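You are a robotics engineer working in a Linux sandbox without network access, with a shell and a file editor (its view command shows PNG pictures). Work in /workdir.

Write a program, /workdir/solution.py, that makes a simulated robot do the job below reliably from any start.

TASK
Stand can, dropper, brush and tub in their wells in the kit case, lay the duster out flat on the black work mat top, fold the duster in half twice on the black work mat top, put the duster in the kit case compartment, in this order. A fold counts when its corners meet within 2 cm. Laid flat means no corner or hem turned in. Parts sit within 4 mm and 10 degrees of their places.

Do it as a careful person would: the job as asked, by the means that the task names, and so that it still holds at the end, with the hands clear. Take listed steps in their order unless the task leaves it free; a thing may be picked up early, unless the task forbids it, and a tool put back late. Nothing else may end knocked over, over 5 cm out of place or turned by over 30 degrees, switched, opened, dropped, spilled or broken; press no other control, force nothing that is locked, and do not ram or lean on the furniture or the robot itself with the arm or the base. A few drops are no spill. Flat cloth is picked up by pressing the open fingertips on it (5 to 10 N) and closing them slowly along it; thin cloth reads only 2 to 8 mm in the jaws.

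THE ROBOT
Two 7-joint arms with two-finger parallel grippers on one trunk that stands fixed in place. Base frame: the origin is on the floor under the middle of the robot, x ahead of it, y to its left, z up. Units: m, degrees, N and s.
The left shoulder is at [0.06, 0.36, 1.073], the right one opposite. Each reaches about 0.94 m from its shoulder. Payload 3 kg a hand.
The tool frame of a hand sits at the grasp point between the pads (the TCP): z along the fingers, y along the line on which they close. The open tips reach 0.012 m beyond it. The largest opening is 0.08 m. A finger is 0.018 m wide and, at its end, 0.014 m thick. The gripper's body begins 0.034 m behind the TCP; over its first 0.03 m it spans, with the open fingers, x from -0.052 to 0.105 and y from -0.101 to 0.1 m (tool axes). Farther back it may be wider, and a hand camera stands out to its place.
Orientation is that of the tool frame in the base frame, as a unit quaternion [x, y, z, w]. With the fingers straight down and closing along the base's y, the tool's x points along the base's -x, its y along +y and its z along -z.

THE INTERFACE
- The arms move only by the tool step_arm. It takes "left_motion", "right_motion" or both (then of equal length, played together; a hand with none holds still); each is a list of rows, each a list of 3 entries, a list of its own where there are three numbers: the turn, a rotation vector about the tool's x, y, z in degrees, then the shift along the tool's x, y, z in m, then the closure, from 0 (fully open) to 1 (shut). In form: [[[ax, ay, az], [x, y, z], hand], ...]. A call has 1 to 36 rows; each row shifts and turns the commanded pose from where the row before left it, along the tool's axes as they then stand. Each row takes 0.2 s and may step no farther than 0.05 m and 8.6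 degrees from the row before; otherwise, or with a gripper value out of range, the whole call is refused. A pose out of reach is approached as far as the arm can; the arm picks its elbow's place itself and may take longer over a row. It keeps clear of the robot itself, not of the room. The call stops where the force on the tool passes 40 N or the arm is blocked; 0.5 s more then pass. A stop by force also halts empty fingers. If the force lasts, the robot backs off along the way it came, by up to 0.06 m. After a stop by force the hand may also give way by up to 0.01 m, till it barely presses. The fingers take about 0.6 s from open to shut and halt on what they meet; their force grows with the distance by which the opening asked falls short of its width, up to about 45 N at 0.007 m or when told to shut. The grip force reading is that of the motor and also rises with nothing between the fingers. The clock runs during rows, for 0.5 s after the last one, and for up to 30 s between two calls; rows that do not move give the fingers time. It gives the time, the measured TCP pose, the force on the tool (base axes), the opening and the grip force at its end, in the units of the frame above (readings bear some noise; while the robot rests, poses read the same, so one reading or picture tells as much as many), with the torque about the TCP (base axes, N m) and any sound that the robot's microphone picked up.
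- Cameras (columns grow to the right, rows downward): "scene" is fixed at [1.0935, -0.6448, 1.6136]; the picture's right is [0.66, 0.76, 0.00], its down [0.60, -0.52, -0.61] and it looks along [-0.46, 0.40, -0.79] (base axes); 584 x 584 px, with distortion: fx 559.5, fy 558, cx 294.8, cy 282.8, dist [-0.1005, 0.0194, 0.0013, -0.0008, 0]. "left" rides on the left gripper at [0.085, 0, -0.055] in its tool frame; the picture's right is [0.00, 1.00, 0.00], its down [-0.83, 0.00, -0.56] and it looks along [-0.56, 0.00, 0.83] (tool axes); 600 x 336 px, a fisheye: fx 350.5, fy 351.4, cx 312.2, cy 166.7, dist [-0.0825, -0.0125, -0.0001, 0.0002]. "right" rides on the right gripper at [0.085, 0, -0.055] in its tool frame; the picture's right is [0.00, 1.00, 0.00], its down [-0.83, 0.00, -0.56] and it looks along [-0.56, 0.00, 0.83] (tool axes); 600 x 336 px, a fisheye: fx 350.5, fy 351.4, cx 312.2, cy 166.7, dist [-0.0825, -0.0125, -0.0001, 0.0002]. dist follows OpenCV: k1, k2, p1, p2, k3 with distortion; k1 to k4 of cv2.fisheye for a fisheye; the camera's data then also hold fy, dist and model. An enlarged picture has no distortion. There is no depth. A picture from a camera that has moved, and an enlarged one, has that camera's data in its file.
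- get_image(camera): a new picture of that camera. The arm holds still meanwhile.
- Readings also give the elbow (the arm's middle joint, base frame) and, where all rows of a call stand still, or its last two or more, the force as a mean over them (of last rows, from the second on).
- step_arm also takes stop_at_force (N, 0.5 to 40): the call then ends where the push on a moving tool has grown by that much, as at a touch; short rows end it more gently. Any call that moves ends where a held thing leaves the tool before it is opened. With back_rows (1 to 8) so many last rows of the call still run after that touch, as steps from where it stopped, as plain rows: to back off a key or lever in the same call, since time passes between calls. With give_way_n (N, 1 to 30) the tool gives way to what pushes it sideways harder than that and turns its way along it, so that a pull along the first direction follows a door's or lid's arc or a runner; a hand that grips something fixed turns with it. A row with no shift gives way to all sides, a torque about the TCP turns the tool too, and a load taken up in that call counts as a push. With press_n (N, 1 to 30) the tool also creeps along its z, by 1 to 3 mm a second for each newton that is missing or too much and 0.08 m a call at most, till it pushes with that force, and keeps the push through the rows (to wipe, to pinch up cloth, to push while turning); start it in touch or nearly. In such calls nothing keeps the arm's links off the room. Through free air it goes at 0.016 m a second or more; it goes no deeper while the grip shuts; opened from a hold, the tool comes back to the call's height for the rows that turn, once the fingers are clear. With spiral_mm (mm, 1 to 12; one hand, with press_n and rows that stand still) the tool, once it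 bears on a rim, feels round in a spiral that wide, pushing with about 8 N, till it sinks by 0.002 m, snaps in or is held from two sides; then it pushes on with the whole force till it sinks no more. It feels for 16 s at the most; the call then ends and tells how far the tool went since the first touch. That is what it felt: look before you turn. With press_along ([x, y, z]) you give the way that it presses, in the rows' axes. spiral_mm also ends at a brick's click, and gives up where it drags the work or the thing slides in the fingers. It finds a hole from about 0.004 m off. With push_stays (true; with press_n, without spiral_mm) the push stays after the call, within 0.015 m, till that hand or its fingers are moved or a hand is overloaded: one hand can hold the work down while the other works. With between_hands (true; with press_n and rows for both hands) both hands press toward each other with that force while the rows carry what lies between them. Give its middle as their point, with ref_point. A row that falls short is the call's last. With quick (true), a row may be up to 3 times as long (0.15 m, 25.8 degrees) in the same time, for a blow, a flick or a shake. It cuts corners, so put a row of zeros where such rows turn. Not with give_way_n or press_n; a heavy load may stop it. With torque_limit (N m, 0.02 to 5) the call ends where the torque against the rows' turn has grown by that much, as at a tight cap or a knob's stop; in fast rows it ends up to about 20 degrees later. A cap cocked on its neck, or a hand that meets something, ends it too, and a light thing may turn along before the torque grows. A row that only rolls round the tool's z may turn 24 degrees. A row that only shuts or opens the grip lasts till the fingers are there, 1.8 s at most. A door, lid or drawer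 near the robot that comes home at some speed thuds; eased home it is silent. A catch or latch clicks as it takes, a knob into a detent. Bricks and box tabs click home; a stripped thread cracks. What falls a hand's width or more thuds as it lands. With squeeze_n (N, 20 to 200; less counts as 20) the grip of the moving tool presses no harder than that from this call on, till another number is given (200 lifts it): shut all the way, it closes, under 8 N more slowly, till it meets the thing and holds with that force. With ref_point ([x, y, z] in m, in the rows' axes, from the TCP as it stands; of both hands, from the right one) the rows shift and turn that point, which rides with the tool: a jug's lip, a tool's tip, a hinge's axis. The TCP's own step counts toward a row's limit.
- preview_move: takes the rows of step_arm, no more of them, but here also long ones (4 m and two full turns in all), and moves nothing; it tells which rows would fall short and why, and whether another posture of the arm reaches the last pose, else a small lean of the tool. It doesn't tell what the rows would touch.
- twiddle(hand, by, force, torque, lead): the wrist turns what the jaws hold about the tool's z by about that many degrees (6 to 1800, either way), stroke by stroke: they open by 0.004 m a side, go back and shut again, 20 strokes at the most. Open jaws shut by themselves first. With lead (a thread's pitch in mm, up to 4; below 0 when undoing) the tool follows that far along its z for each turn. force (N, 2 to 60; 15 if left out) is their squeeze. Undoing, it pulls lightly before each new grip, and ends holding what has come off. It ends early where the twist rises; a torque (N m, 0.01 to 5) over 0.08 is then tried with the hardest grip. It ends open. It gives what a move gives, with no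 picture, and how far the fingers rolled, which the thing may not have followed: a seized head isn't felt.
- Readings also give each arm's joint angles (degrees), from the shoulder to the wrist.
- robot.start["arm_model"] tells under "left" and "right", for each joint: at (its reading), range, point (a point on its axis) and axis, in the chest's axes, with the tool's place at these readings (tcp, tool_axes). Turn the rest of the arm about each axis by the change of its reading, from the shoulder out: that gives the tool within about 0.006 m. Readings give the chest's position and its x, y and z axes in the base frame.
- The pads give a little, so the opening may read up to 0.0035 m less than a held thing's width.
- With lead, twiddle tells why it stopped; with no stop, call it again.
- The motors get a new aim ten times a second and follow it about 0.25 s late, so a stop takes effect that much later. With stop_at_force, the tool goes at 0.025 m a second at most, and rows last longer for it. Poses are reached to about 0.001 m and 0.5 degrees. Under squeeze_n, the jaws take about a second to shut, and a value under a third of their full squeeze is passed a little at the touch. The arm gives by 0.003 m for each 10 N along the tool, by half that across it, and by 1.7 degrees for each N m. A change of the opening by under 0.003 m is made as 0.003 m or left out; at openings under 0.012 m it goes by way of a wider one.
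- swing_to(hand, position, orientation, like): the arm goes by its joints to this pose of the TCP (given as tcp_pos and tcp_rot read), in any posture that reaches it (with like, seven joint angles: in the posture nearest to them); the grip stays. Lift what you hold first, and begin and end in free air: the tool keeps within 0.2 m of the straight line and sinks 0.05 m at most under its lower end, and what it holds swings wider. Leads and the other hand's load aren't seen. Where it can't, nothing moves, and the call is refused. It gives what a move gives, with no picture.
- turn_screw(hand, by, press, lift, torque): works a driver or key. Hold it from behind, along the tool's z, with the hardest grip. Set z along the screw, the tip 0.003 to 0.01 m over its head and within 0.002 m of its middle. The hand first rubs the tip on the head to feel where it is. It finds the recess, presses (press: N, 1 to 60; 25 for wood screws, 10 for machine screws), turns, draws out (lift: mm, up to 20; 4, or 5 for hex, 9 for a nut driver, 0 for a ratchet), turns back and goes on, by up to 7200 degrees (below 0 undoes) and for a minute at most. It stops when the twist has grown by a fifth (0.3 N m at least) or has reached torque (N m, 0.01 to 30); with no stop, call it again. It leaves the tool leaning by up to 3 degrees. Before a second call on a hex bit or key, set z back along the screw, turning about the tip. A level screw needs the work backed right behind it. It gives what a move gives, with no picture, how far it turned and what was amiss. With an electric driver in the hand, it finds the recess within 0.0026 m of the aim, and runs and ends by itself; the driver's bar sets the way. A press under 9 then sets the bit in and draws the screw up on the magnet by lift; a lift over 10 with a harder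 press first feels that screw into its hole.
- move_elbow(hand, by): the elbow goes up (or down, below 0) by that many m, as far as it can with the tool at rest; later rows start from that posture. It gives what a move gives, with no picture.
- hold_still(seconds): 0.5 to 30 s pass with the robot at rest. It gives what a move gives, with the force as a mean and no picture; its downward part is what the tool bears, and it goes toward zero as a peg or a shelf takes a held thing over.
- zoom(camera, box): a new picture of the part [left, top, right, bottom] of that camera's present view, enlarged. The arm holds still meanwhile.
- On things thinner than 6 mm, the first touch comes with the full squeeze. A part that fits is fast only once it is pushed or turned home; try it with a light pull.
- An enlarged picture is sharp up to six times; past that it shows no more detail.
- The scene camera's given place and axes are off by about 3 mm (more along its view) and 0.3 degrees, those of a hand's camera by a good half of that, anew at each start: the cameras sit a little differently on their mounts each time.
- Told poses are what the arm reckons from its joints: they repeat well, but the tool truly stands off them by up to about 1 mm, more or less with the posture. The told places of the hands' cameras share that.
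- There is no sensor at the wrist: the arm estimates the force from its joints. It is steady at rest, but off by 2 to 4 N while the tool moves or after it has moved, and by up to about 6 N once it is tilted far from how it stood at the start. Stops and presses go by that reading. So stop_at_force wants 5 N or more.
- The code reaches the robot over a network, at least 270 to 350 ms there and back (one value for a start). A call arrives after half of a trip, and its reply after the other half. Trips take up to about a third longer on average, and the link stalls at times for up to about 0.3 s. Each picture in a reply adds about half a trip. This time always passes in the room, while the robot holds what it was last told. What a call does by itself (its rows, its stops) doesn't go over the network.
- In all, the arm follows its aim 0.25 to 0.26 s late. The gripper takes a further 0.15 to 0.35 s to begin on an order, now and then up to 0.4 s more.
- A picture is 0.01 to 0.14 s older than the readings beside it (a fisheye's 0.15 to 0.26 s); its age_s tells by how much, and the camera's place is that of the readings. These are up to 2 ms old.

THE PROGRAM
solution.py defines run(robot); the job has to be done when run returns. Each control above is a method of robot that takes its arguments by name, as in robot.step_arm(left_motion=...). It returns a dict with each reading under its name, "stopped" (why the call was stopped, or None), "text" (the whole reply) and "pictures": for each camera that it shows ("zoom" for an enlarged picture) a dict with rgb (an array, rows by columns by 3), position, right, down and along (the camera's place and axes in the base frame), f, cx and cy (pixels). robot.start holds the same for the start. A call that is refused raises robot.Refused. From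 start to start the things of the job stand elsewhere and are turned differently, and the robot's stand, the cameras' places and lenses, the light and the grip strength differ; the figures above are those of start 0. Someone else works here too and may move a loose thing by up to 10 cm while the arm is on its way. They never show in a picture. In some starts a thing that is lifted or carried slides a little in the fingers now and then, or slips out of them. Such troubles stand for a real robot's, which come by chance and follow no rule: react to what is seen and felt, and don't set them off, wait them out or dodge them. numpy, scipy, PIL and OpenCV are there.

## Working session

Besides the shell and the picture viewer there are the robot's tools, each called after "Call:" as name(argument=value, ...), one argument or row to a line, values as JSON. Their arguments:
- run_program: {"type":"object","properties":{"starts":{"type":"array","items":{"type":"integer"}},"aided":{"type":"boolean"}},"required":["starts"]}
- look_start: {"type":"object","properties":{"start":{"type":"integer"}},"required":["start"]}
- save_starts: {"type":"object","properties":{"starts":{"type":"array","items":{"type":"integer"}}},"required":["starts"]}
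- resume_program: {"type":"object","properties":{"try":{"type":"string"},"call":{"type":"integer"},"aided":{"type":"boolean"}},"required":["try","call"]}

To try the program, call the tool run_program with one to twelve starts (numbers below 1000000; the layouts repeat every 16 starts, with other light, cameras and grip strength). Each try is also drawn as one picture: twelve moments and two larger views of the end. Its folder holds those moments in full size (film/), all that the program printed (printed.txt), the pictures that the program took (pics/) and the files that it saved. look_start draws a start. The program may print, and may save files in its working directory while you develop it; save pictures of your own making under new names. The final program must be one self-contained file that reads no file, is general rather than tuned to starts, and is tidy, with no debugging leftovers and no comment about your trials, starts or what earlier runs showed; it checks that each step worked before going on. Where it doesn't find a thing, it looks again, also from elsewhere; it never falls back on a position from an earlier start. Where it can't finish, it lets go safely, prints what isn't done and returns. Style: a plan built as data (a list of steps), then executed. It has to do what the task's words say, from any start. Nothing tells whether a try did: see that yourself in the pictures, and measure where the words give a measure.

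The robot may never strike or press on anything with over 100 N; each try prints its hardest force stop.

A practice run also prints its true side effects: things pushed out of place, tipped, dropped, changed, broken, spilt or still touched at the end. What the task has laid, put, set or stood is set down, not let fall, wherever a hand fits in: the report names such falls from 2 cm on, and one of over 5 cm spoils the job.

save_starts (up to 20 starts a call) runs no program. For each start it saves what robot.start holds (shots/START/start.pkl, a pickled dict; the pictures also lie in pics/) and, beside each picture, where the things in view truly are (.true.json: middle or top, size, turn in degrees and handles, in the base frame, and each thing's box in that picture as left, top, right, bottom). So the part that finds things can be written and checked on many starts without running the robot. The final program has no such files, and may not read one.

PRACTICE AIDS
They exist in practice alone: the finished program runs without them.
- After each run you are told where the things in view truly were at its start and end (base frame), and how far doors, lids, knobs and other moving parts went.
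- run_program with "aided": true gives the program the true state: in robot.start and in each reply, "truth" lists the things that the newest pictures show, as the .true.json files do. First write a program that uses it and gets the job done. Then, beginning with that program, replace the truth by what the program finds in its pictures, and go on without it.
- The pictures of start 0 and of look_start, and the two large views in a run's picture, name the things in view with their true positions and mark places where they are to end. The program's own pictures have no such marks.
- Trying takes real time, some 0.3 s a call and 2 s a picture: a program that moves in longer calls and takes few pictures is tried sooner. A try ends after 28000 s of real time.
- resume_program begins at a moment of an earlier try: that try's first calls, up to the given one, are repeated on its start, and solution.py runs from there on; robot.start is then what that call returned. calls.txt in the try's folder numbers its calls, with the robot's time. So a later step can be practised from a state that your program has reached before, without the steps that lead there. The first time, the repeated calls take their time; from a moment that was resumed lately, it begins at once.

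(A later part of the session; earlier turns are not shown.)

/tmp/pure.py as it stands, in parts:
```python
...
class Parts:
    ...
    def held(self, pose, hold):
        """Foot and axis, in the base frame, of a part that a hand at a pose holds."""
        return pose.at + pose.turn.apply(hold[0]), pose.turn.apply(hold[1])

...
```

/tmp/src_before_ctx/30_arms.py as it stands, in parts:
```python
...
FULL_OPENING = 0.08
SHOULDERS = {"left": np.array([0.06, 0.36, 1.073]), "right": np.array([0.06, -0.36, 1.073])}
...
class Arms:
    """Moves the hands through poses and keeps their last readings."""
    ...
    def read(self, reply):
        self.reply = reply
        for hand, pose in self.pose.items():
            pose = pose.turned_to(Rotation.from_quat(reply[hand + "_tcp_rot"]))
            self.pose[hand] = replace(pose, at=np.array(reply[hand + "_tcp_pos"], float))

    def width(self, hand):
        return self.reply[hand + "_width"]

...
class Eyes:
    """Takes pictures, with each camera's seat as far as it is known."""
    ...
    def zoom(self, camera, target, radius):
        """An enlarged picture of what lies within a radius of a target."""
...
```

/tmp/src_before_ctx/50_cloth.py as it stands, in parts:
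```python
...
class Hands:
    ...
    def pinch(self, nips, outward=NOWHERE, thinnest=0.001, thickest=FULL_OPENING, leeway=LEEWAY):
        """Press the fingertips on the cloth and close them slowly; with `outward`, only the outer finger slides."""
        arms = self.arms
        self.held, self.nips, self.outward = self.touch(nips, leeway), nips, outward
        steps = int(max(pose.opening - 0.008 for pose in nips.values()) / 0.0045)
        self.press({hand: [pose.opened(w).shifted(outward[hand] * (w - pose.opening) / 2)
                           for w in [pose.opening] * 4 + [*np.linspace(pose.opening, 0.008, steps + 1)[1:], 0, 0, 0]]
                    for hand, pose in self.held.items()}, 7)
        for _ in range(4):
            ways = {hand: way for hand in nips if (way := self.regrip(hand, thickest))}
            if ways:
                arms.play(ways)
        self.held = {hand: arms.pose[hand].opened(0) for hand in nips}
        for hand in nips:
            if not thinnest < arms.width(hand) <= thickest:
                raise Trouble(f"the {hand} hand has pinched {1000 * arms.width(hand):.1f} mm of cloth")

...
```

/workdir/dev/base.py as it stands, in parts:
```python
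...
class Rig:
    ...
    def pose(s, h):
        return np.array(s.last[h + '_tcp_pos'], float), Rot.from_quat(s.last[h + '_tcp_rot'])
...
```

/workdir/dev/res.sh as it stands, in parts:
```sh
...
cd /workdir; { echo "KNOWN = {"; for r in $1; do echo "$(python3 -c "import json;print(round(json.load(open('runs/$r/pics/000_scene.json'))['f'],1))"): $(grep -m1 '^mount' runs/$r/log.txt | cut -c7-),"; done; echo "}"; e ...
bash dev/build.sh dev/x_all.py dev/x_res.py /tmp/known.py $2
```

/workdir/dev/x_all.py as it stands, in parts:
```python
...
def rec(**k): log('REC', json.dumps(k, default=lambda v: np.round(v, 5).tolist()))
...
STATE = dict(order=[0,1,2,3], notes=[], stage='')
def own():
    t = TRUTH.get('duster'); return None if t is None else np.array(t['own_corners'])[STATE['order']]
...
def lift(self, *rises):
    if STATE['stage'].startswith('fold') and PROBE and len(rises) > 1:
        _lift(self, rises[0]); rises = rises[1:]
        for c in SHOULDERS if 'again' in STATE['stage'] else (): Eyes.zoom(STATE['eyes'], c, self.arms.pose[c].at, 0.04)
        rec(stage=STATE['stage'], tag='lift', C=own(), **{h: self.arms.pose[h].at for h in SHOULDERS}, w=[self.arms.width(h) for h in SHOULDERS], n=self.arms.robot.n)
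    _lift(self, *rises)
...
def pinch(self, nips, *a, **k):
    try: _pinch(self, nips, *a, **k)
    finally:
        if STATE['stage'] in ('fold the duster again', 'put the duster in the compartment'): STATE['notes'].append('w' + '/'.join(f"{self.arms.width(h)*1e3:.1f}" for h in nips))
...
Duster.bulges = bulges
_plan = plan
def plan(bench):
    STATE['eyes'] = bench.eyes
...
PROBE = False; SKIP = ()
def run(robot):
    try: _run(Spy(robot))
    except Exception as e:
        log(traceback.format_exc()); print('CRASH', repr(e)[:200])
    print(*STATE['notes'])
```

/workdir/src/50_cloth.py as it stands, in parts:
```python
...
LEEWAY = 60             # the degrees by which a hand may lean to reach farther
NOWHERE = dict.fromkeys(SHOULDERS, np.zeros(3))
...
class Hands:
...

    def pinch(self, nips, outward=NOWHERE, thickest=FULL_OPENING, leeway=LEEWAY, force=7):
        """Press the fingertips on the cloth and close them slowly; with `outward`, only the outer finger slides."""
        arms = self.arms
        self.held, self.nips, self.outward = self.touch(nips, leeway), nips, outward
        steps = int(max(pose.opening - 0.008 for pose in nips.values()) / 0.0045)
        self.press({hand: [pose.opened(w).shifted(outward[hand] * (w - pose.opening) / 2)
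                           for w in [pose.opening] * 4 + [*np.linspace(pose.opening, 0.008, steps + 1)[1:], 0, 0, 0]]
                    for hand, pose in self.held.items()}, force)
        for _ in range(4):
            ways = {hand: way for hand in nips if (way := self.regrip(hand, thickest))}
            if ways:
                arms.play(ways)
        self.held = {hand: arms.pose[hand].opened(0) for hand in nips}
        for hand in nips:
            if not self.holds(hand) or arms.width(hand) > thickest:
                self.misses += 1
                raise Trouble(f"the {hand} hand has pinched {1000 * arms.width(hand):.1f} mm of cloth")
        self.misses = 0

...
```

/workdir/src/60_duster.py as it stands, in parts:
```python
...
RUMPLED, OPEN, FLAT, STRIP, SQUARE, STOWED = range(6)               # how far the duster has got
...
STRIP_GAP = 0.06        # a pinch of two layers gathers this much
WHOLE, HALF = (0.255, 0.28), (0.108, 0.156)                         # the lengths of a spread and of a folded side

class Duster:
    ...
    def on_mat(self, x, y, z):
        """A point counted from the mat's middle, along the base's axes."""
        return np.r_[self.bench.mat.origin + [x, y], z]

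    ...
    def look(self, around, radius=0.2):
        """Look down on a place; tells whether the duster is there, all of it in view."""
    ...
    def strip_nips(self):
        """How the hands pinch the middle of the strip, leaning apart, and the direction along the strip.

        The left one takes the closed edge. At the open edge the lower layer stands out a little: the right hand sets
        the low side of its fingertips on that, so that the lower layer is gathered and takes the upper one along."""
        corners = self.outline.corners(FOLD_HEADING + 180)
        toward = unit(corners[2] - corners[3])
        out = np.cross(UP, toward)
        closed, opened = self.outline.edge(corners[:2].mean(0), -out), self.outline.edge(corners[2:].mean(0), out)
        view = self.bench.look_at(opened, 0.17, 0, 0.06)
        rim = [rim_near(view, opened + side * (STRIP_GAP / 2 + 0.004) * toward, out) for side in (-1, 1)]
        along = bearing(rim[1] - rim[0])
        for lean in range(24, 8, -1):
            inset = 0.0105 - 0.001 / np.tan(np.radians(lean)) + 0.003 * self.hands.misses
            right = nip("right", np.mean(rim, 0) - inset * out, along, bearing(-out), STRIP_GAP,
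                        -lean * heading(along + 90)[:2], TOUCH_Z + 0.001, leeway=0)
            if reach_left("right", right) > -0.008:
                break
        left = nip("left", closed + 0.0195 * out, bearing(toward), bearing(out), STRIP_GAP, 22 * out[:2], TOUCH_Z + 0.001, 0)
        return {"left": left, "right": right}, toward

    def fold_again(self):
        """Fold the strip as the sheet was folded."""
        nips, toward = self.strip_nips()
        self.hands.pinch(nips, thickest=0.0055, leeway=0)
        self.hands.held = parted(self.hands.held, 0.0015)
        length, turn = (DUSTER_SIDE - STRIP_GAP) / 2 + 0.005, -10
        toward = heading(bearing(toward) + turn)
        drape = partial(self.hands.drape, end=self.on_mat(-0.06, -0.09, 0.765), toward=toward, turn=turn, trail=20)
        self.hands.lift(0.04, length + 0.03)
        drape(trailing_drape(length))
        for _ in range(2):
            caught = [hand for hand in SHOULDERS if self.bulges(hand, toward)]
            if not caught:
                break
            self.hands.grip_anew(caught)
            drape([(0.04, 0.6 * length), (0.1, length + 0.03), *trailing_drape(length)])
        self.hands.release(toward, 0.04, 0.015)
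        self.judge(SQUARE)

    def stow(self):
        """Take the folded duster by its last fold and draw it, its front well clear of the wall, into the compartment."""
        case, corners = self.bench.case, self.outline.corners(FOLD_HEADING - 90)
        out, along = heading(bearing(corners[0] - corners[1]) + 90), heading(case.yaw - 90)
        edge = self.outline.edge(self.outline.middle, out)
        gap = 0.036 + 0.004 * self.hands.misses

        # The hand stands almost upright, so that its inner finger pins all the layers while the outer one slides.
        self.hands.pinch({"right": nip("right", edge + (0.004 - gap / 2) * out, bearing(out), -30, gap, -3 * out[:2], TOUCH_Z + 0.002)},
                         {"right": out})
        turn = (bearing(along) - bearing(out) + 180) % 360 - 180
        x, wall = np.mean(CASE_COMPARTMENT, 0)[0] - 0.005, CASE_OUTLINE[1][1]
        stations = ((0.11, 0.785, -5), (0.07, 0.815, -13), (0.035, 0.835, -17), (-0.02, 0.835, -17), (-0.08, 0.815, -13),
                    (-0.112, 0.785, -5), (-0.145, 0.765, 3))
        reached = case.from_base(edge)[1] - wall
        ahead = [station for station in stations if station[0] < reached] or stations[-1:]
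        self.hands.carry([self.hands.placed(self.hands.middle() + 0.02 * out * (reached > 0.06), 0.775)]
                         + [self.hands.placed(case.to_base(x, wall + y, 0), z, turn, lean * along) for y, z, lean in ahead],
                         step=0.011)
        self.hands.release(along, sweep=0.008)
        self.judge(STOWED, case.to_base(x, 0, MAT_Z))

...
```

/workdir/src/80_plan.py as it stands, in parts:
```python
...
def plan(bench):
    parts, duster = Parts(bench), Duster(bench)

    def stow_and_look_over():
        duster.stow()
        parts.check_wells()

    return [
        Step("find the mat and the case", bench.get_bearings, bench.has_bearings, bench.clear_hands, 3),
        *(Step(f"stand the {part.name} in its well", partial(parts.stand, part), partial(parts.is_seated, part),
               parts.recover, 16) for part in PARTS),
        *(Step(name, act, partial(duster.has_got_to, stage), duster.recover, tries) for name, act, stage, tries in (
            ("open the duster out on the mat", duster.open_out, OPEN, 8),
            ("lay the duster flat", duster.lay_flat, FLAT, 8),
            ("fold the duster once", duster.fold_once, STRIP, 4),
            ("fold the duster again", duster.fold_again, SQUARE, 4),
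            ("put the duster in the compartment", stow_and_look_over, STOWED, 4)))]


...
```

```bash
cd /workdir; ls runs/098_start225/pics | tail -20; cat dev/t_f9.py; sed -n '/===== fold the duster again/,$p' runs/098_start227/log.txt | cut -c1-230; cat src/25_outline.py
```

```text
222_zoom.json
222_zoom.png
234_zoom.json
234_zoom.png
236_zoom.json
236_zoom.png
243_zoom.json
243_zoom.png
244_zoom.json
244_zoom.png
248_left.json
248_left.png
249_right.json
249_right.png
253_zoom.json
253_zoom.png
263_zoom.json
263_zoom.png
265_zoom.json
265_zoom.png
"""offsets of the corners (a: toward the open side, t: toward the free ends) at the drape's end, after the fold and in the case"""
import sys,json,numpy as np,glob,re
f=lambda X:' '.join(f"{v:3.0f}" for v in X)
def md(E): return max(np.linalg.norm(p-q) for p in E for q in E)*1e3
def fr(C,deg):
    t=np.array([np.cos(np.radians(deg)),np.sin(np.radians(deg)),0]); a=np.array([t[1],-t[0],0]); C=np.array(C); X=(C-C.mean(0))*1e3
    return f"a {f(X@a)} t {f(X@t)} ={md(C):3.0f}"
for run in sys.argv[1:]:
  for d in sorted(glob.glob(f'/workdir/runs/{run}')):
    L=open(d+'/log.txt').read().splitlines(); R=[json.loads(l[4:]) for l in L if l.startswith('REC')]
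    l=[r for r in R if r['tag']=='lift' and 'again' in r['stage'] and r['C']]; dr=[r for r in R if r['tag']=='draped']; e=[r for r in R if r.get('aim')==4 and r['C']]; s=[r for r in R if r.get('aim')==5 and r['C']]
    if not e: continue
    out=d.split('start')[-1]
    if l: C=np.array(l[-1]['C']); t=C[[0,3]].mean(0)-C[[1,2]].mean(0); t/=np.linalg.norm(t); u=np.array(l[-1]['right'])-l[-1]['left']; u/=np.linalg.norm(u); tt=np.array([-u[1],u[0],0]); out+=f" lift S {(C[[0,3]].mean(0)-C[[1,2]].mean(0))@u*1e3:3.0f} dt {((C[[0,3]].mean(0)+C[[1,2]].mean(0))-2*np.array(l[-1]['right']))@tt*1e3:3.0f}"
    if dr: out+=f" | z {dr[-1]['left'][2]*1e3-700:.1f} {dr[-1]['right'][2]*1e3-700:.1f} pre {md(np.array(dr[-1]['C'])):3.0f}"
    out+=' | f2 '+fr(e[-1]['C'],60)
    if s: out+=' | end '+fr(s[-1]['C'],90)+' z '+f(np.array(s[-1]['C'])[:,2]*1e3-744)
    m=re.findall(r'w([\d.]+) end',open(d+'/printed.txt').read()); print(out,*m)
===== fold the duster again call 140
#141 t=294.1 real=498 r9   | r [0.7547,-0.1594,0.8388] F[-0.8,0.1,0.7] w0.0799 g0.2 J[7,48,11,83,-11,51,22] R-0.22 T-0.06
#142 zoom camera=right,box=[190, 5, 439, 255]
#143 t=302.0 real=507 l29,r29   | l [0.6306,-0.1221,0.7823] F[-0.4,-0.5,-1.1] w0.0596 g0.1 J[47,52,-8,92,-8,16,32] R0.02 T-0.22 | r [0.7453,-0.1572,0.7836] F[-0.5,0.1,0.3] w0.0599 g0.1 J[-4,74,37,49,-22,84,-139] R-0.11 T0.18
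#144 t=304.2 real=511 l4,r4,stop_at_force=7   | l [0.632,-0.1219,0.7603] F[0.4,0.3,-0.4] w0.0596 g0.1 J[47,55,-8,90,-8,15,32] R0.0 T-0.15 | r [0.7453,-0.1578,0.7612] F[-1.2,-0.1,0.5] w0.0599 g0.1 J[-3,77,36,46,-22,84,-140] R0.04 T
#145 t=313.9 real=539 l18,r18,press_n=7,press_along=[0.39168219600552073, -0.0005878736507465955, 0.9201003813372014] STOP row 15 (left hand): the held thing left the tool; the commanded pose is now the measured one  | l [0.6333,-
#146 t=321.9 real=559 l8,r8   | l [0.633,-0.1223,0.7633] F[0.4,-0.4,0.5] w0.0031 g41.1 J[47,54,-8,91,-9,14,32] R-0.1 T-0.09 | r [0.7458,-0.1569,0.7638] F[-2.4,1.0,0.5] w0.0032 g41.2 J[-3,77,36,46,-22,84,-140] R-0.03 T0.12
#147 t=323.1 real=563 l2,r2   | l [0.6282,-0.1203,0.8021] F[0.0,-0.5,-0.9] w0.0031 g41.1 J[48,49,-8,94,-9,16,32] R-0.04 T-0.29 | r [0.7433,-0.155,0.8029] F[-3.1,0.0,-1.2] w0.0032 g41.0 J[-5,72,37,52,-21,84,-138] R-0.03 T0.22
#148 zoom camera=left,box=[174, 58, 451, 336]
#149 zoom camera=right,box=[173, 58, 450, 336]
REC {"stage": "fold the duster again", "tag": "lift", "C": [[0.765, -0.077, 0.743], [0.717, -0.237, 0.743], [0.721, -0.235, 0.745], [0.768, -0.075, 0.744]], "left": [0.6282, -0.1203, 0.8021], "right": [0.7433, -0.155, 0.8029], "w"
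#150 t=326.0 real=576 l5,r5   | l [0.6282,-0.1206,0.904] F[0.0,-0.6,-1.3] w0.0031 g40.6 J[48,37,-8,97,-9,25,30] R-0.12 T-0.24 | r [0.7429,-0.1569,0.9036] F[-2.6,2.2,0.5] w0.0032 g40.7 J[-6,63,39,52,-19,92,-137] R-0.1 T-0.03
#151 t=328.1 real=583 l5,r5   | l [0.686,-0.0397,0.8933] F[0.7,-2.6,0.2] w0.0031 g41.2 J[51,40,-19,96,-23,27,27] R12.06 T-0.25 | r [0.7939,-0.0943,0.8934] F[-2.9,1.9,1.8] w0.0032 g41.4 J[-8,69,45,52,-10,71,-133] R-12.36 T-0.21
#152 t=331.9 real=596 l15,r15   | l [0.5962,-0.2003,0.7673] F[0.4,-0.1,3.5] w0.0031 g41.2 J[63,62,-18,75,-22,34,43] R12.32 T-0.23 | r [0.7031,-0.2552,0.7658] F[-1.7,1.7,1.8] w0.0032 g40.7 J[-34,62,44,92,-13,50,-145] R-12.37 T-0.21
#153 get_image camera=left
REC {"stage": "fold the duster again", "tag": "draped", "hand": "left", "r": false, "C": [[0.748, -0.159, 0.744], [0.748, -0.154, 0.744], [0.747, -0.169, 0.743], [0.753, -0.16, 0.747]], "left": [0.5962, -0.2003, 0.7673], "right": 
#154 get_image camera=right
REC {"stage": "fold the duster again", "tag": "draped", "hand": "right", "r": false, "C": [[0.748, -0.159, 0.744], [0.748, -0.154, 0.743], [0.747, -0.169, 0.743], [0.753, -0.16, 0.747]], "left": [0.5962, -0.2003, 0.7673], "right":
#155 t=336.2 real=610 l11,r11   | l [0.5785,-0.2298,0.8652] F[-1.5,-1.2,0.0] w0.04 g0.1 J[65,53,-17,75,-21,43,41] R12.32 T-0.31 | r [0.686,-0.2853,0.8654] F[-1.2,2.1,2.0] w0.04 g0.1 J[-43,50,51,100,-9,56,-145] R-12.25 T-0.23
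#156 t=342.2 real=615 l26,r26   | l [0.521,0.2496,1.0395] F[0.5,-1.3,-1.1] w0.04 g0.0 J[40,-12,-26,136,-6,55,-72] R0.16 T-0.02 | r [0.539,-0.1444,1.1277] F[-0.7,-0.8,-0.1] w0.04 g0.1 J[-30,-10,52,117,8,69,18] R-0.07 T-0.08
#157 zoom camera=right,box=[178, 17, 448, 287]
   JUDGE 4 4 0.25 115 {'name': 'duster', 'centre': [0.66, -0.188, 0.747], 'corners': [[0.675, -0.277, 0.754], [0.752, -0.165, 0.748], [0.629, -0.103, 0.743], [0.572, -0.201, 0.755]], 'top_z': 0.766, 'own_corners': [[0.752, -0.165,
REC {"stage": "fold the duster again", "tag": "done", "aim": 4, "got": 4, "C": [[0.747, -0.164, 0.745], [0.747, -0.16, 0.744], [0.745, -0.173, 0.743], [0.752, -0.165, 0.748]], "Q": [[0.63041, -0.10224, 0.745], [0.5753, -0.20597, 0
===== put the duster in the compartment call 157
#158 t=346.0 real=619 r11   | r [0.63,-0.2301,0.7812] F[-0.8,0.1,1.2] w0.0371 g0.0 J[-18,38,29,118,-32,29,68] R1.97 T-0.08
#159 t=347.7 real=621 r4,stop_at_force=7   | r [0.631,-0.232,0.7602] F[-1.7,0.9,1.8] w0.0371 g0.0 J[-16,41,26,117,-33,27,69] R2.06 T-0.09
#160 t=351.7 real=632 r13,press_n=7,press_along=[-0.0026844079138987477, -0.055723984414018914, 0.9984426030149044]   | r [0.6419,-0.2183,0.7575] F[-2.4,-1.3,7.4] w0.0088 g40.5 J[-14,43,26,114,-33,28,69] R2.06 T-0.18
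#161 t=359.8 real=656 r36   | r [0.6684,-0.5328,0.7776] F[-1.2,0.4,1.5] w0.0083 g38.4 J[-52,49,37,104,-34,41,3] R3.91 T-0.03
#162 t=362.0 real=663 r3   | r [0.6706,-0.5593,0.7636] F[-2.1,-0.8,1.9] w0.0083 g38.1 J[-48,50,32,102,-39,39,5] R0.15 T-0.10
#163 t=365.2 real=670 r11   | r [0.6703,-0.5823,0.8637] F[-1.4,-0.7,0.5] w0.0302 g0.0 J[-55,40,39,103,-32,48,-1] R0.15 T-0.22
#164 t=368.8 real=672 l10,r10   | l [0.5206,0.2493,1.0403] F[-0.3,0.4,-1.1] w0.04 g0.1 J[40,-12,-26,135,-6,55,-72] R0.1 T0.06 | r [0.4812,-0.5168,1.1287] F[-1.2,0.5,0.6] w0.0382 g0.1 J[-71,-28,44,130,20,72,-37] R0.22 T-0.13
#165 swing_to hand=right,position=[0.4812, -0.5168, 1.1287],orientation=[0.0009999945000453748, 0.9999945000453747, 0.0029999835001046408, -0.00099999450003488],like=[0, 0, 0, 120, 0, 60, -0.11459152082900123]
#166 zoom camera=right,box=[176, 16, 446, 286]
   JUDGE 5 5 0.272 107 {'name': 'duster', 'centre': [0.671, -0.51, 0.748], 'corners': [[0.726, -0.579, 0.745], [0.733, -0.437, 0.749], [0.603, -0.439, 0.746], [0.602, -0.569, 0.759]], 'top_z': 0.768, 'own_corners': [[0.741, -0.457
REC {"stage": "put the duster in the compartment", "tag": "done", "aim": 5, "got": 5, "C": [[0.732, -0.451, 0.748], [0.733, -0.437, 0.749], [0.737, -0.447, 0.745], [0.741, -0.457, 0.749]], "Q": [[0.60493, -0.43799, 0.745], [0.6032
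#167 t=374.1 real=678 r6   | r [0.7106,-0.5159,0.9655] F[-0.4,0.0,3.0] w0.0796 g0.2 J[-10,21,-4,110,9,35,-21] R-0.04 T-0.04
#168 zoom camera=right,box=[155, 0, 466, 310]
    fills_well can True
    fills_well dropper True
    fills_well brush True
    fills_well tub True
    fit_part can [ 0.7985 -0.4439  0.7449] [ 0.5 -0.4] 0.94 err [-1.   0.7  0.9] tilt 0
    sits_at can True
    fit_part dropper [ 0.8002 -0.4892  0.7446] [-0.3  0.1] 0.96 err [ 0.  -0.1  0.6] tilt 0
    sits_at dropper True
    fit_part brush [ 0.8005 -0.5309  0.7446] [-0.1 -0.2] 0.76 err [ 0.4 -0.   0.6] tilt 0
    sits_at brush True
    fit_part tub [ 0.799  -0.5853  0.7455] [0.  0.9] 0.97 err [ 0.  -0.7  0.8] tilt 0
    sits_at tub True
#169 t=376.1 real=681 l1   | l [0.5202,0.2489,1.0403] F[-0.6,0.6,-0.5] w0.05 g0.0 J[40,-12,-26,136,-6,55,-72] R0.1 T-0.05
#170 t=378.3 real=682 l7   | l [0.4486,0.481,1.0501] F[-1.4,0.2,-0.3] w0.0799 g0.1 J[18,-28,-33,145,-17,59,-48] R-0.14 T-0.14
#171 t=379.4 real=683 r1   | r [0.7113,-0.5153,0.9641] F[-0.9,-0.4,2.5] w0.0796 g0.0 J[-10,22,-4,110,9,34,-21] R-0.05 T-0.05
#172 t=381.4 real=684 r5   | r [0.4998,-0.45,1.0206] F[-1.7,0.1,0.3] w0.0796 g0.1 J[-7,-13,-5,142,-1,52,-10] R0.07 T-0.05


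# ---------------------------------------------------------------- the duster

DUSTER_SIDE = 0.268
CLOTH_Z = 0.745


class Outline:
    """The duster seen from above: its rim, counter-clockwise, in steps of a millimetre."""

    def __init__(self, rim):
        self.rim = rim
        flat = rim[:, :2].astype(np.float32)
        moments = cv2.moments(flat)
        self.middle = np.array([moments["m10"] / moments["m00"], moments["m01"] / moments["m00"], CLOTH_Z])
        self.share = moments["m00"] / DUSTER_SIDE ** 2        # of the whole duster's area
        self.hull = np.sort(cv2.convexHull(flat, returnPoints=False).ravel())

    def corner_indices(self):
        """The four points of the rim that span the largest quadrilateral."""
        x, y = self.rim[self.hull, :2].T
        spans = ((x[None, :, None] - x[:, None, None]) * (y - y[:, None, None])
                 - (y[None, :, None] - y[:, None, None]) * (x - x[:, None, None]))
        a, c = np.unravel_index(np.ptp(spans, axis=2).argmax(), spans.shape[:2])
        return np.sort(self.hull[[a, c, spans[a, c].argmin(), spans[a, c].argmax()]])

    def corners(self, forward=0.0):
        """Near left, near right, far right and far left, for one who faces along a heading."""
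        corners = self.rim[self.corner_indices()]
        ways = np.array([heading(forward + a) for a in (135, 225, 315, 45)])
        return max((np.roll(corners, k, 0) for k in range(4)), key=lambda turned: (turned * ways).sum())

    def beside(self, point, millimetres):
        """The point of the rim that far on from another."""
        return self.rim[(np.linalg.norm(self.rim - point, axis=1).argmin() + millimetres) % len(self.rim)]

    def edge(self, point, out):
        """Where the way out from a point, as wide as a fingertip, leaves the duster."""
        ahead = self.rim[np.abs(np.cross(self.rim - point, out)[:, 2]) < 0.012]
        return point + out * ((ahead - point) @ out).max()

    def bluntest_corner(self):
        """The largest of the corners' angles."""
        arms = [[unit(self.beside(corner, k) - corner) for k in (-22, 22)] for corner in self.corners()]
        return np.degrees(np.arccos(min(a @ b for a, b in arms)))

    def has_sides(self, short, long):
        """Whether two sides lie within one range of lengths and two within another."""
        corners = self.corners()
        sides = np.sort(np.linalg.norm(corners - np.roll(corners, 1, 0), axis=1))
        return all(low < side < high for side, (low, high) in zip(sides, (short, short, long, long)))


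def find_duster(view, around, reach, step=0.001):
    """The outline of the largest yellow patch near a place, or None."""
    plane = grid(around[:2] - reach, around[:2] + reach, step, CLOTH_Z)
    mask = (view.sample(plane, colour_map(view, "yellow")) > 0.5).astype(np.uint8)
    mask = cv2.morphologyEx(mask, cv2.MORPH_CLOSE, np.ones((3, 3), np.uint8))
    patch = max(cv2.findContours(mask, cv2.RETR_EXTERNAL, cv2.CHAIN_APPROX_NONE)[0], key=cv2.contourArea, default=None)
    if patch is None or cv2.contourArea(patch) * step ** 2 < 0.08 * DUSTER_SIDE ** 2:
        return None
    rim = ndimage.gaussian_filter1d(plane[patch[:, 0, 1], patch[:, 0, 0]], 1.0, axis=0, mode="wrap")
    along = np.cumsum(np.linalg.norm(rim - np.roll(rim, 1, 0), axis=1))
    return Outline(np.stack([np.interp(np.arange(0, along[-1], 0.001), along, v, period=along[-1]) for v in rim.T], -1))


def rim_near(view, point, out):
    """Where the duster's lowest layer ends, on the line that runs out through a point near its rim."""
    line = np.r_[point[:2], MAT_Z + 0.001] + np.outer(np.arange(-0.015, 0.015, 0.0002), out)
    yellow = view.sample(line, colour_map(view, "yellow")) > 0.5
    if yellow[-1] or not yellow.any():
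        raise Trouble("the duster's rim is not where it was")
    return line[yellow][-1]
```

```bash
cd /workdir; python3 - <<'E'
import re
p='src/50_cloth.py'; s=open(p).read()
s=s.replace('''    def pinch(self, nips, outward=NOWHERE, thickest=FULL_OPENING, leeway=LEEWAY, force=7):
        """Press the fingertips on the cloth and close them slowly; with `outward`, only the outer finger slides."""''','''    def pinch(self, nips, outward=NOWHERE, thickest=FULL_OPENING, leeway=LEEWAY, at_once=None):
        """Press the fingertips on the cloth and close them slowly; with `outward`, only the outer finger slides.

        The hand named by `at_once` gets no second grip: a bunch in it counts as a miss."""''')
s=s.replace('''                    for hand, pose in self.held.items()}, force)
        for _ in range(4):
''','''                    for hand, pose in self.held.items()}, 7)
        for _ in range(0 if at_once and arms.width(at_once) > thickest else 4):
''')
open(p,'w').write(s)
p='src/60_duster.py'; s=open(p).read()
s=s.replace("0.001 / np.tan(np.radians(lean)) + 0.003 * self.hands.misses","0.001 / np.tan(np.radians(lean)) + 0.001 * min(self.hands.misses, 3)")
s=s.replace("closed + 0.0195 * out","closed + 0.025 * out")
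s=s.replace("self.hands.pinch(nips, thickest=0.0055, leeway=0)",'self.hands.pinch(nips, thickest=0.0055, leeway=0, at_once="right" if self.hands.misses < 3 else None)')
s=s.replace("end=self.on_mat(-0.06, -0.09, 0.765)","end=self.on_mat(-0.06, -0.09, 0.768)")
s=s.replace("gap = 0.036 + 0.004 * self.hands.misses","gap = STOW_GAP + 0.004 * self.hands.misses")
s=s.replace("WHOLE, HALF =","STOW_GAP = 0.036\nWHOLE, HALF =")
open(p,'w').write(s)
p='src/80_plan.py'; s=open(p).read()
s=s.replace('duster.fold_again, SQUARE, 4','duster.fold_again, SQUARE, 7')
open(p,'w').write(s)
p='dev/x_all.py'; s=open(p).read()
s=s.replace("for c in SHOULDERS if 'again' in STATE['stage'] else (): Eyes.zoom(STATE['eyes'], c, self.arms.pose[c].at, 0.04)","for c in SHOULDERS if 'again' in STATE['stage'] else (): STATE['eyes'].look(c)")
s=s.replace("_plan = plan\n","""_play = Arms.play
def play(self, ways, *a, **k):
    if PROBE and STATE['stage'].startswith('put') and list(ways) == ['right'] and len(ways['right']) == 10 and ways['right'][0].opening > 0.004 and ways['right'][0].opening < 0.009:
        r = _play(self, {'right': ways['right'][:6]}, *a, **k); rec(stage='stow', tag='opened', C=own(), right=self.pose['right'].at, w=self.width('right'))
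        ways = {'right': ways['right'][6:]}
    r = _play(self, ways, *a, **k)
    if PROBE and STATE['stage'].startswith('put') and own() is not None: rec(stage='stow', tag='play', C=own(), right=self.pose['right'].at, w=self.width('right'))
    return r
Arms.play = play
_plan = plan
""")
s=s.replace("def run(robot):\n    try:","def run(robot):\n    if 'vary' in globals(): vary(robot)\n    try:")
open(p,'w').write(s)
E
cat > /tmp/probe.py <<'E'
PROBE = True
def vary(robot):
    global STOW_GAP
    STOW_GAP = (0.036, 0.027)[int(robot.start['pictures']['scene']['cx'] * 1000) % 3 > 0]
    STATE['notes'].append(f'gap{STOW_GAP}')
E
bash dev/build.sh dev/x_all.py /tmp/probe.py; sed -n '/class Arms/,$p' src/30_arms.py; python3 dev/mock2.py 1 2>&1 | tail -3
```

```text
class Arms:
    """Moves the hands through poses and keeps their last readings."""

    def __init__(self, robot):
        self.robot = robot
        self.pose = {hand: Pose(np.zeros(3), 0.0, opening=robot.start[hand + "_width"]) for hand in SHOULDERS}
        self.read(robot.start)

    def read(self, reply):
        self.reply = reply
        for hand, pose in self.pose.items():
            pose = pose.turned_to(Rotation.from_quat(reply[hand + "_tcp_rot"]))
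            self.pose[hand] = replace(pose, at=np.array(reply[hand + "_tcp_pos"], float))

    def width(self, hand):
        return self.reply[hand + "_width"]

    def rows(self, hand, poses):
        rows = []
        for a, b in zip([self.pose[hand], *poses], poses):
            back = a.turn.inv()
            rows.append([(back * b.turn).as_rotvec(degrees=True).tolist(), back.apply(b.at - a.at).tolist(),
                         float(np.clip(1 - b.opening / FULL_OPENING, 0, 1))])
        return rows

    def between(self, ways, step, degrees):
        """Fill in poses so that no row is longer than `step` or turns more than `degrees`."""
        filled = {hand: [self.pose[hand]] for hand in ways}
        for goals in zip(*ways.values()):
            legs = [(poses[-1], goal) for poses, goal in zip(filled.values(), goals)]
            count = int(max(max(np.linalg.norm(b.at - a.at) / step, a.degrees_to(b) / degrees) for a, b in legs)) + 1
            for poses, (a, b) in zip(filled.values(), legs):
                poses += [a.toward(b, (k + 1) / count) for k in range(count)]
        return {hand: poses[1:] for hand, poses in filled.items()}

    def play(self, ways, step=0.04, **options):
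        """Lead each hand through its list of poses; tells why the motion was stopped, if it was."""
        filled = self.between(ways, step, 7.5)
        for first in range(0, len(next(iter(filled.values()))), 36):
            batch = {hand: poses[first:first + 36] for hand, poses in filled.items()}
            reply = self.robot.step_arm(**{hand + "_motion": self.rows(hand, poses) for hand, poses in batch.items()},
                                        **options)
            self.pose.update({hand: poses[-1] for hand, poses in batch.items()})
            self.read(reply)
            if reply["stopped"]:
                return reply["stopped"]
            for hand, poses in batch.items():
                if "press_n" not in options and np.linalg.norm(self.pose[hand].at - poses[-1].at) > 0.014:
                    return f"the {hand} arm fell short"
        return None

    def move(self, ways, step=0.04, **options):
        """As `play`, where nothing should stop the hands."""
        stopped = self.play(ways, step, **options)
        if stopped:
            raise Trouble(stopped)

    def unwind(self, hand):
        """Bring an arm whose shoulder has wound up back to a plain posture. The hand must be high, in free air."""
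        joints, pose = self.reply[hand + "_joint angles"], self.pose[hand]
        if max(abs(joints[0]), abs(joints[2])) > 55:
            with suppress(self.robot.Refused):
                self.read(self.robot.swing_to(hand=hand, position=pose.at.tolist(), orientation=pose.turn.as_quat().tolist(),
                                              like=[0, 0, 0, 120, 0, 60, float(pose.yaw)]))

    def can_follow(self, hand, poses):
        rows = self.rows(hand, self.between({hand: poses}, 1.0, 45)[hand])
        return not any("fall short" in key for key in self.robot.preview_move(**{hand + "_motion": rows}))


class Eyes:
    """Takes pictures, with each camera's seat as far as it is known."""

    def __init__(self, robot, arms):
        self.robot, self.arms = robot, arms
        self.first = robot.start["pictures"]
        self.first_pose = dict(arms.pose)
        self.mount = {camera: None for camera in self.first}

    def look(self, camera):
        return View(self.robot.get_image(camera=camera)["pictures"][camera], self.mount[camera])

    def lens(self, camera):
        """The camera as it stands now, without a new picture."""
        picture = dict(self.first[camera])
        if camera in SHOULDERS:
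            then, now = self.first_pose[camera], self.arms.pose[camera]
            turn = now.turn * then.turn.inv()
            picture.update({axis: turn.apply(picture[axis]) for axis in ("right", "down", "along")},
                           position=now.at + turn.apply(picture["position"] - then.at))
        return View(picture)

    def zoom(self, camera, target, radius):
        """An enlarged picture of what lies within a radius of a target."""
        lens = self.lens(camera)
        size = np.array(lens.rgb.shape[1::-1])
        half = min(lens.focal[0] * radius / np.linalg.norm(target - lens.origin), size.min() / 2)
        middle = np.clip(lens.project(target), half, size - half)
        box = [int(v) for v in (*(middle - half), *(middle + half))]
        return View(self.robot.zoom(camera=camera, box=box)["pictures"]["zoom"], self.mount[camera])


# ---------------------------------------------------------------- keeping clear

def hand_boxes(opening):
    """The hand, with the space between its jaws, as boxes (low corner, high corner) in the tool frame."""
    boxes = [((-.022, -.102, -.060), (.022, .102, -.034)), ((-.032, -.102, -.126), (.032, .102, -.060)),
             ((-.052, -.022, -.110), (0.0, .022, -.050)), ((.073, -.016, -.090), (.114, .016, -.046)),
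             ((.030, -.012, -.110), (.090, .012, -.070)), ((-.050, -.050, -.250), (.050, .050, -.110))]
    for back, front, thickness in ((-.005, .012, .016), (-.020, -.005, .021), (-.034, -.020, .026)):
        outer = opening / 2 + thickness
        boxes.append(((-.0105, -outer, back), (.0105, outer, front)))
    return np.array(boxes)


def clearance(pose, points):
    """The gap between the hand and the nearest of the points, or the table."""
    boxes, turn = hand_boxes(pose.opening), pose.turn.as_matrix()
    middles, halves = boxes.mean(1), (boxes[:, 1] - boxes[:, 0]) / 2
    gap = pose.at[2] + (middles @ turn[2] - halves @ np.abs(turn[2])).min() - MAT_Z
    local = (points[np.linalg.norm(points - pose.at, axis=1) < 0.2] - pose.at) @ turn
    outside = np.abs(local[:, None] - middles) - halves
    return (np.linalg.norm(np.maximum(outside, 0), axis=-1) + np.minimum(outside.max(-1), 0)).min(initial=gap)


def part_skin(part, foot, axis=UP):
    """Points all over a part."""
    across = unit(np.cross(axis, [0.3, 0.5, 0.8]))
    spokes = Rotation.from_rotvec(np.outer(np.arange(0, 360, 30), axis), degrees=True).apply(across)
    heights = np.linspace(0, part.height, 11)[:, None, None]
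    return np.r_[(foot + heights * axis + part.radius_at(heights) * spokes).reshape(-1, 3), [foot + part.height * axis]]


def case_skin(case):
    """Points all over the rim of the case and its block of wells."""
    cells = grid(CASE_OUTLINE[0], np.add(CASE_OUTLINE[1], 0.003), 0.00645, 0).reshape(-1, 3)[:, :2]
    rim, block = cells[~within(cells, CASE_OUTLINE, 0.005)], cells[within(cells, CASE_BLOCK)][::2]
    return np.r_[case.to_base(*rim.T, CASE_RIM_Z), case.to_base(*block.T, CASE_BLOCK_Z)]
  File "solution.py", line 1573, in strip_nips
  File "solution.py", line 508, in rim_near
Trouble: the duster's rim is not where it was
```

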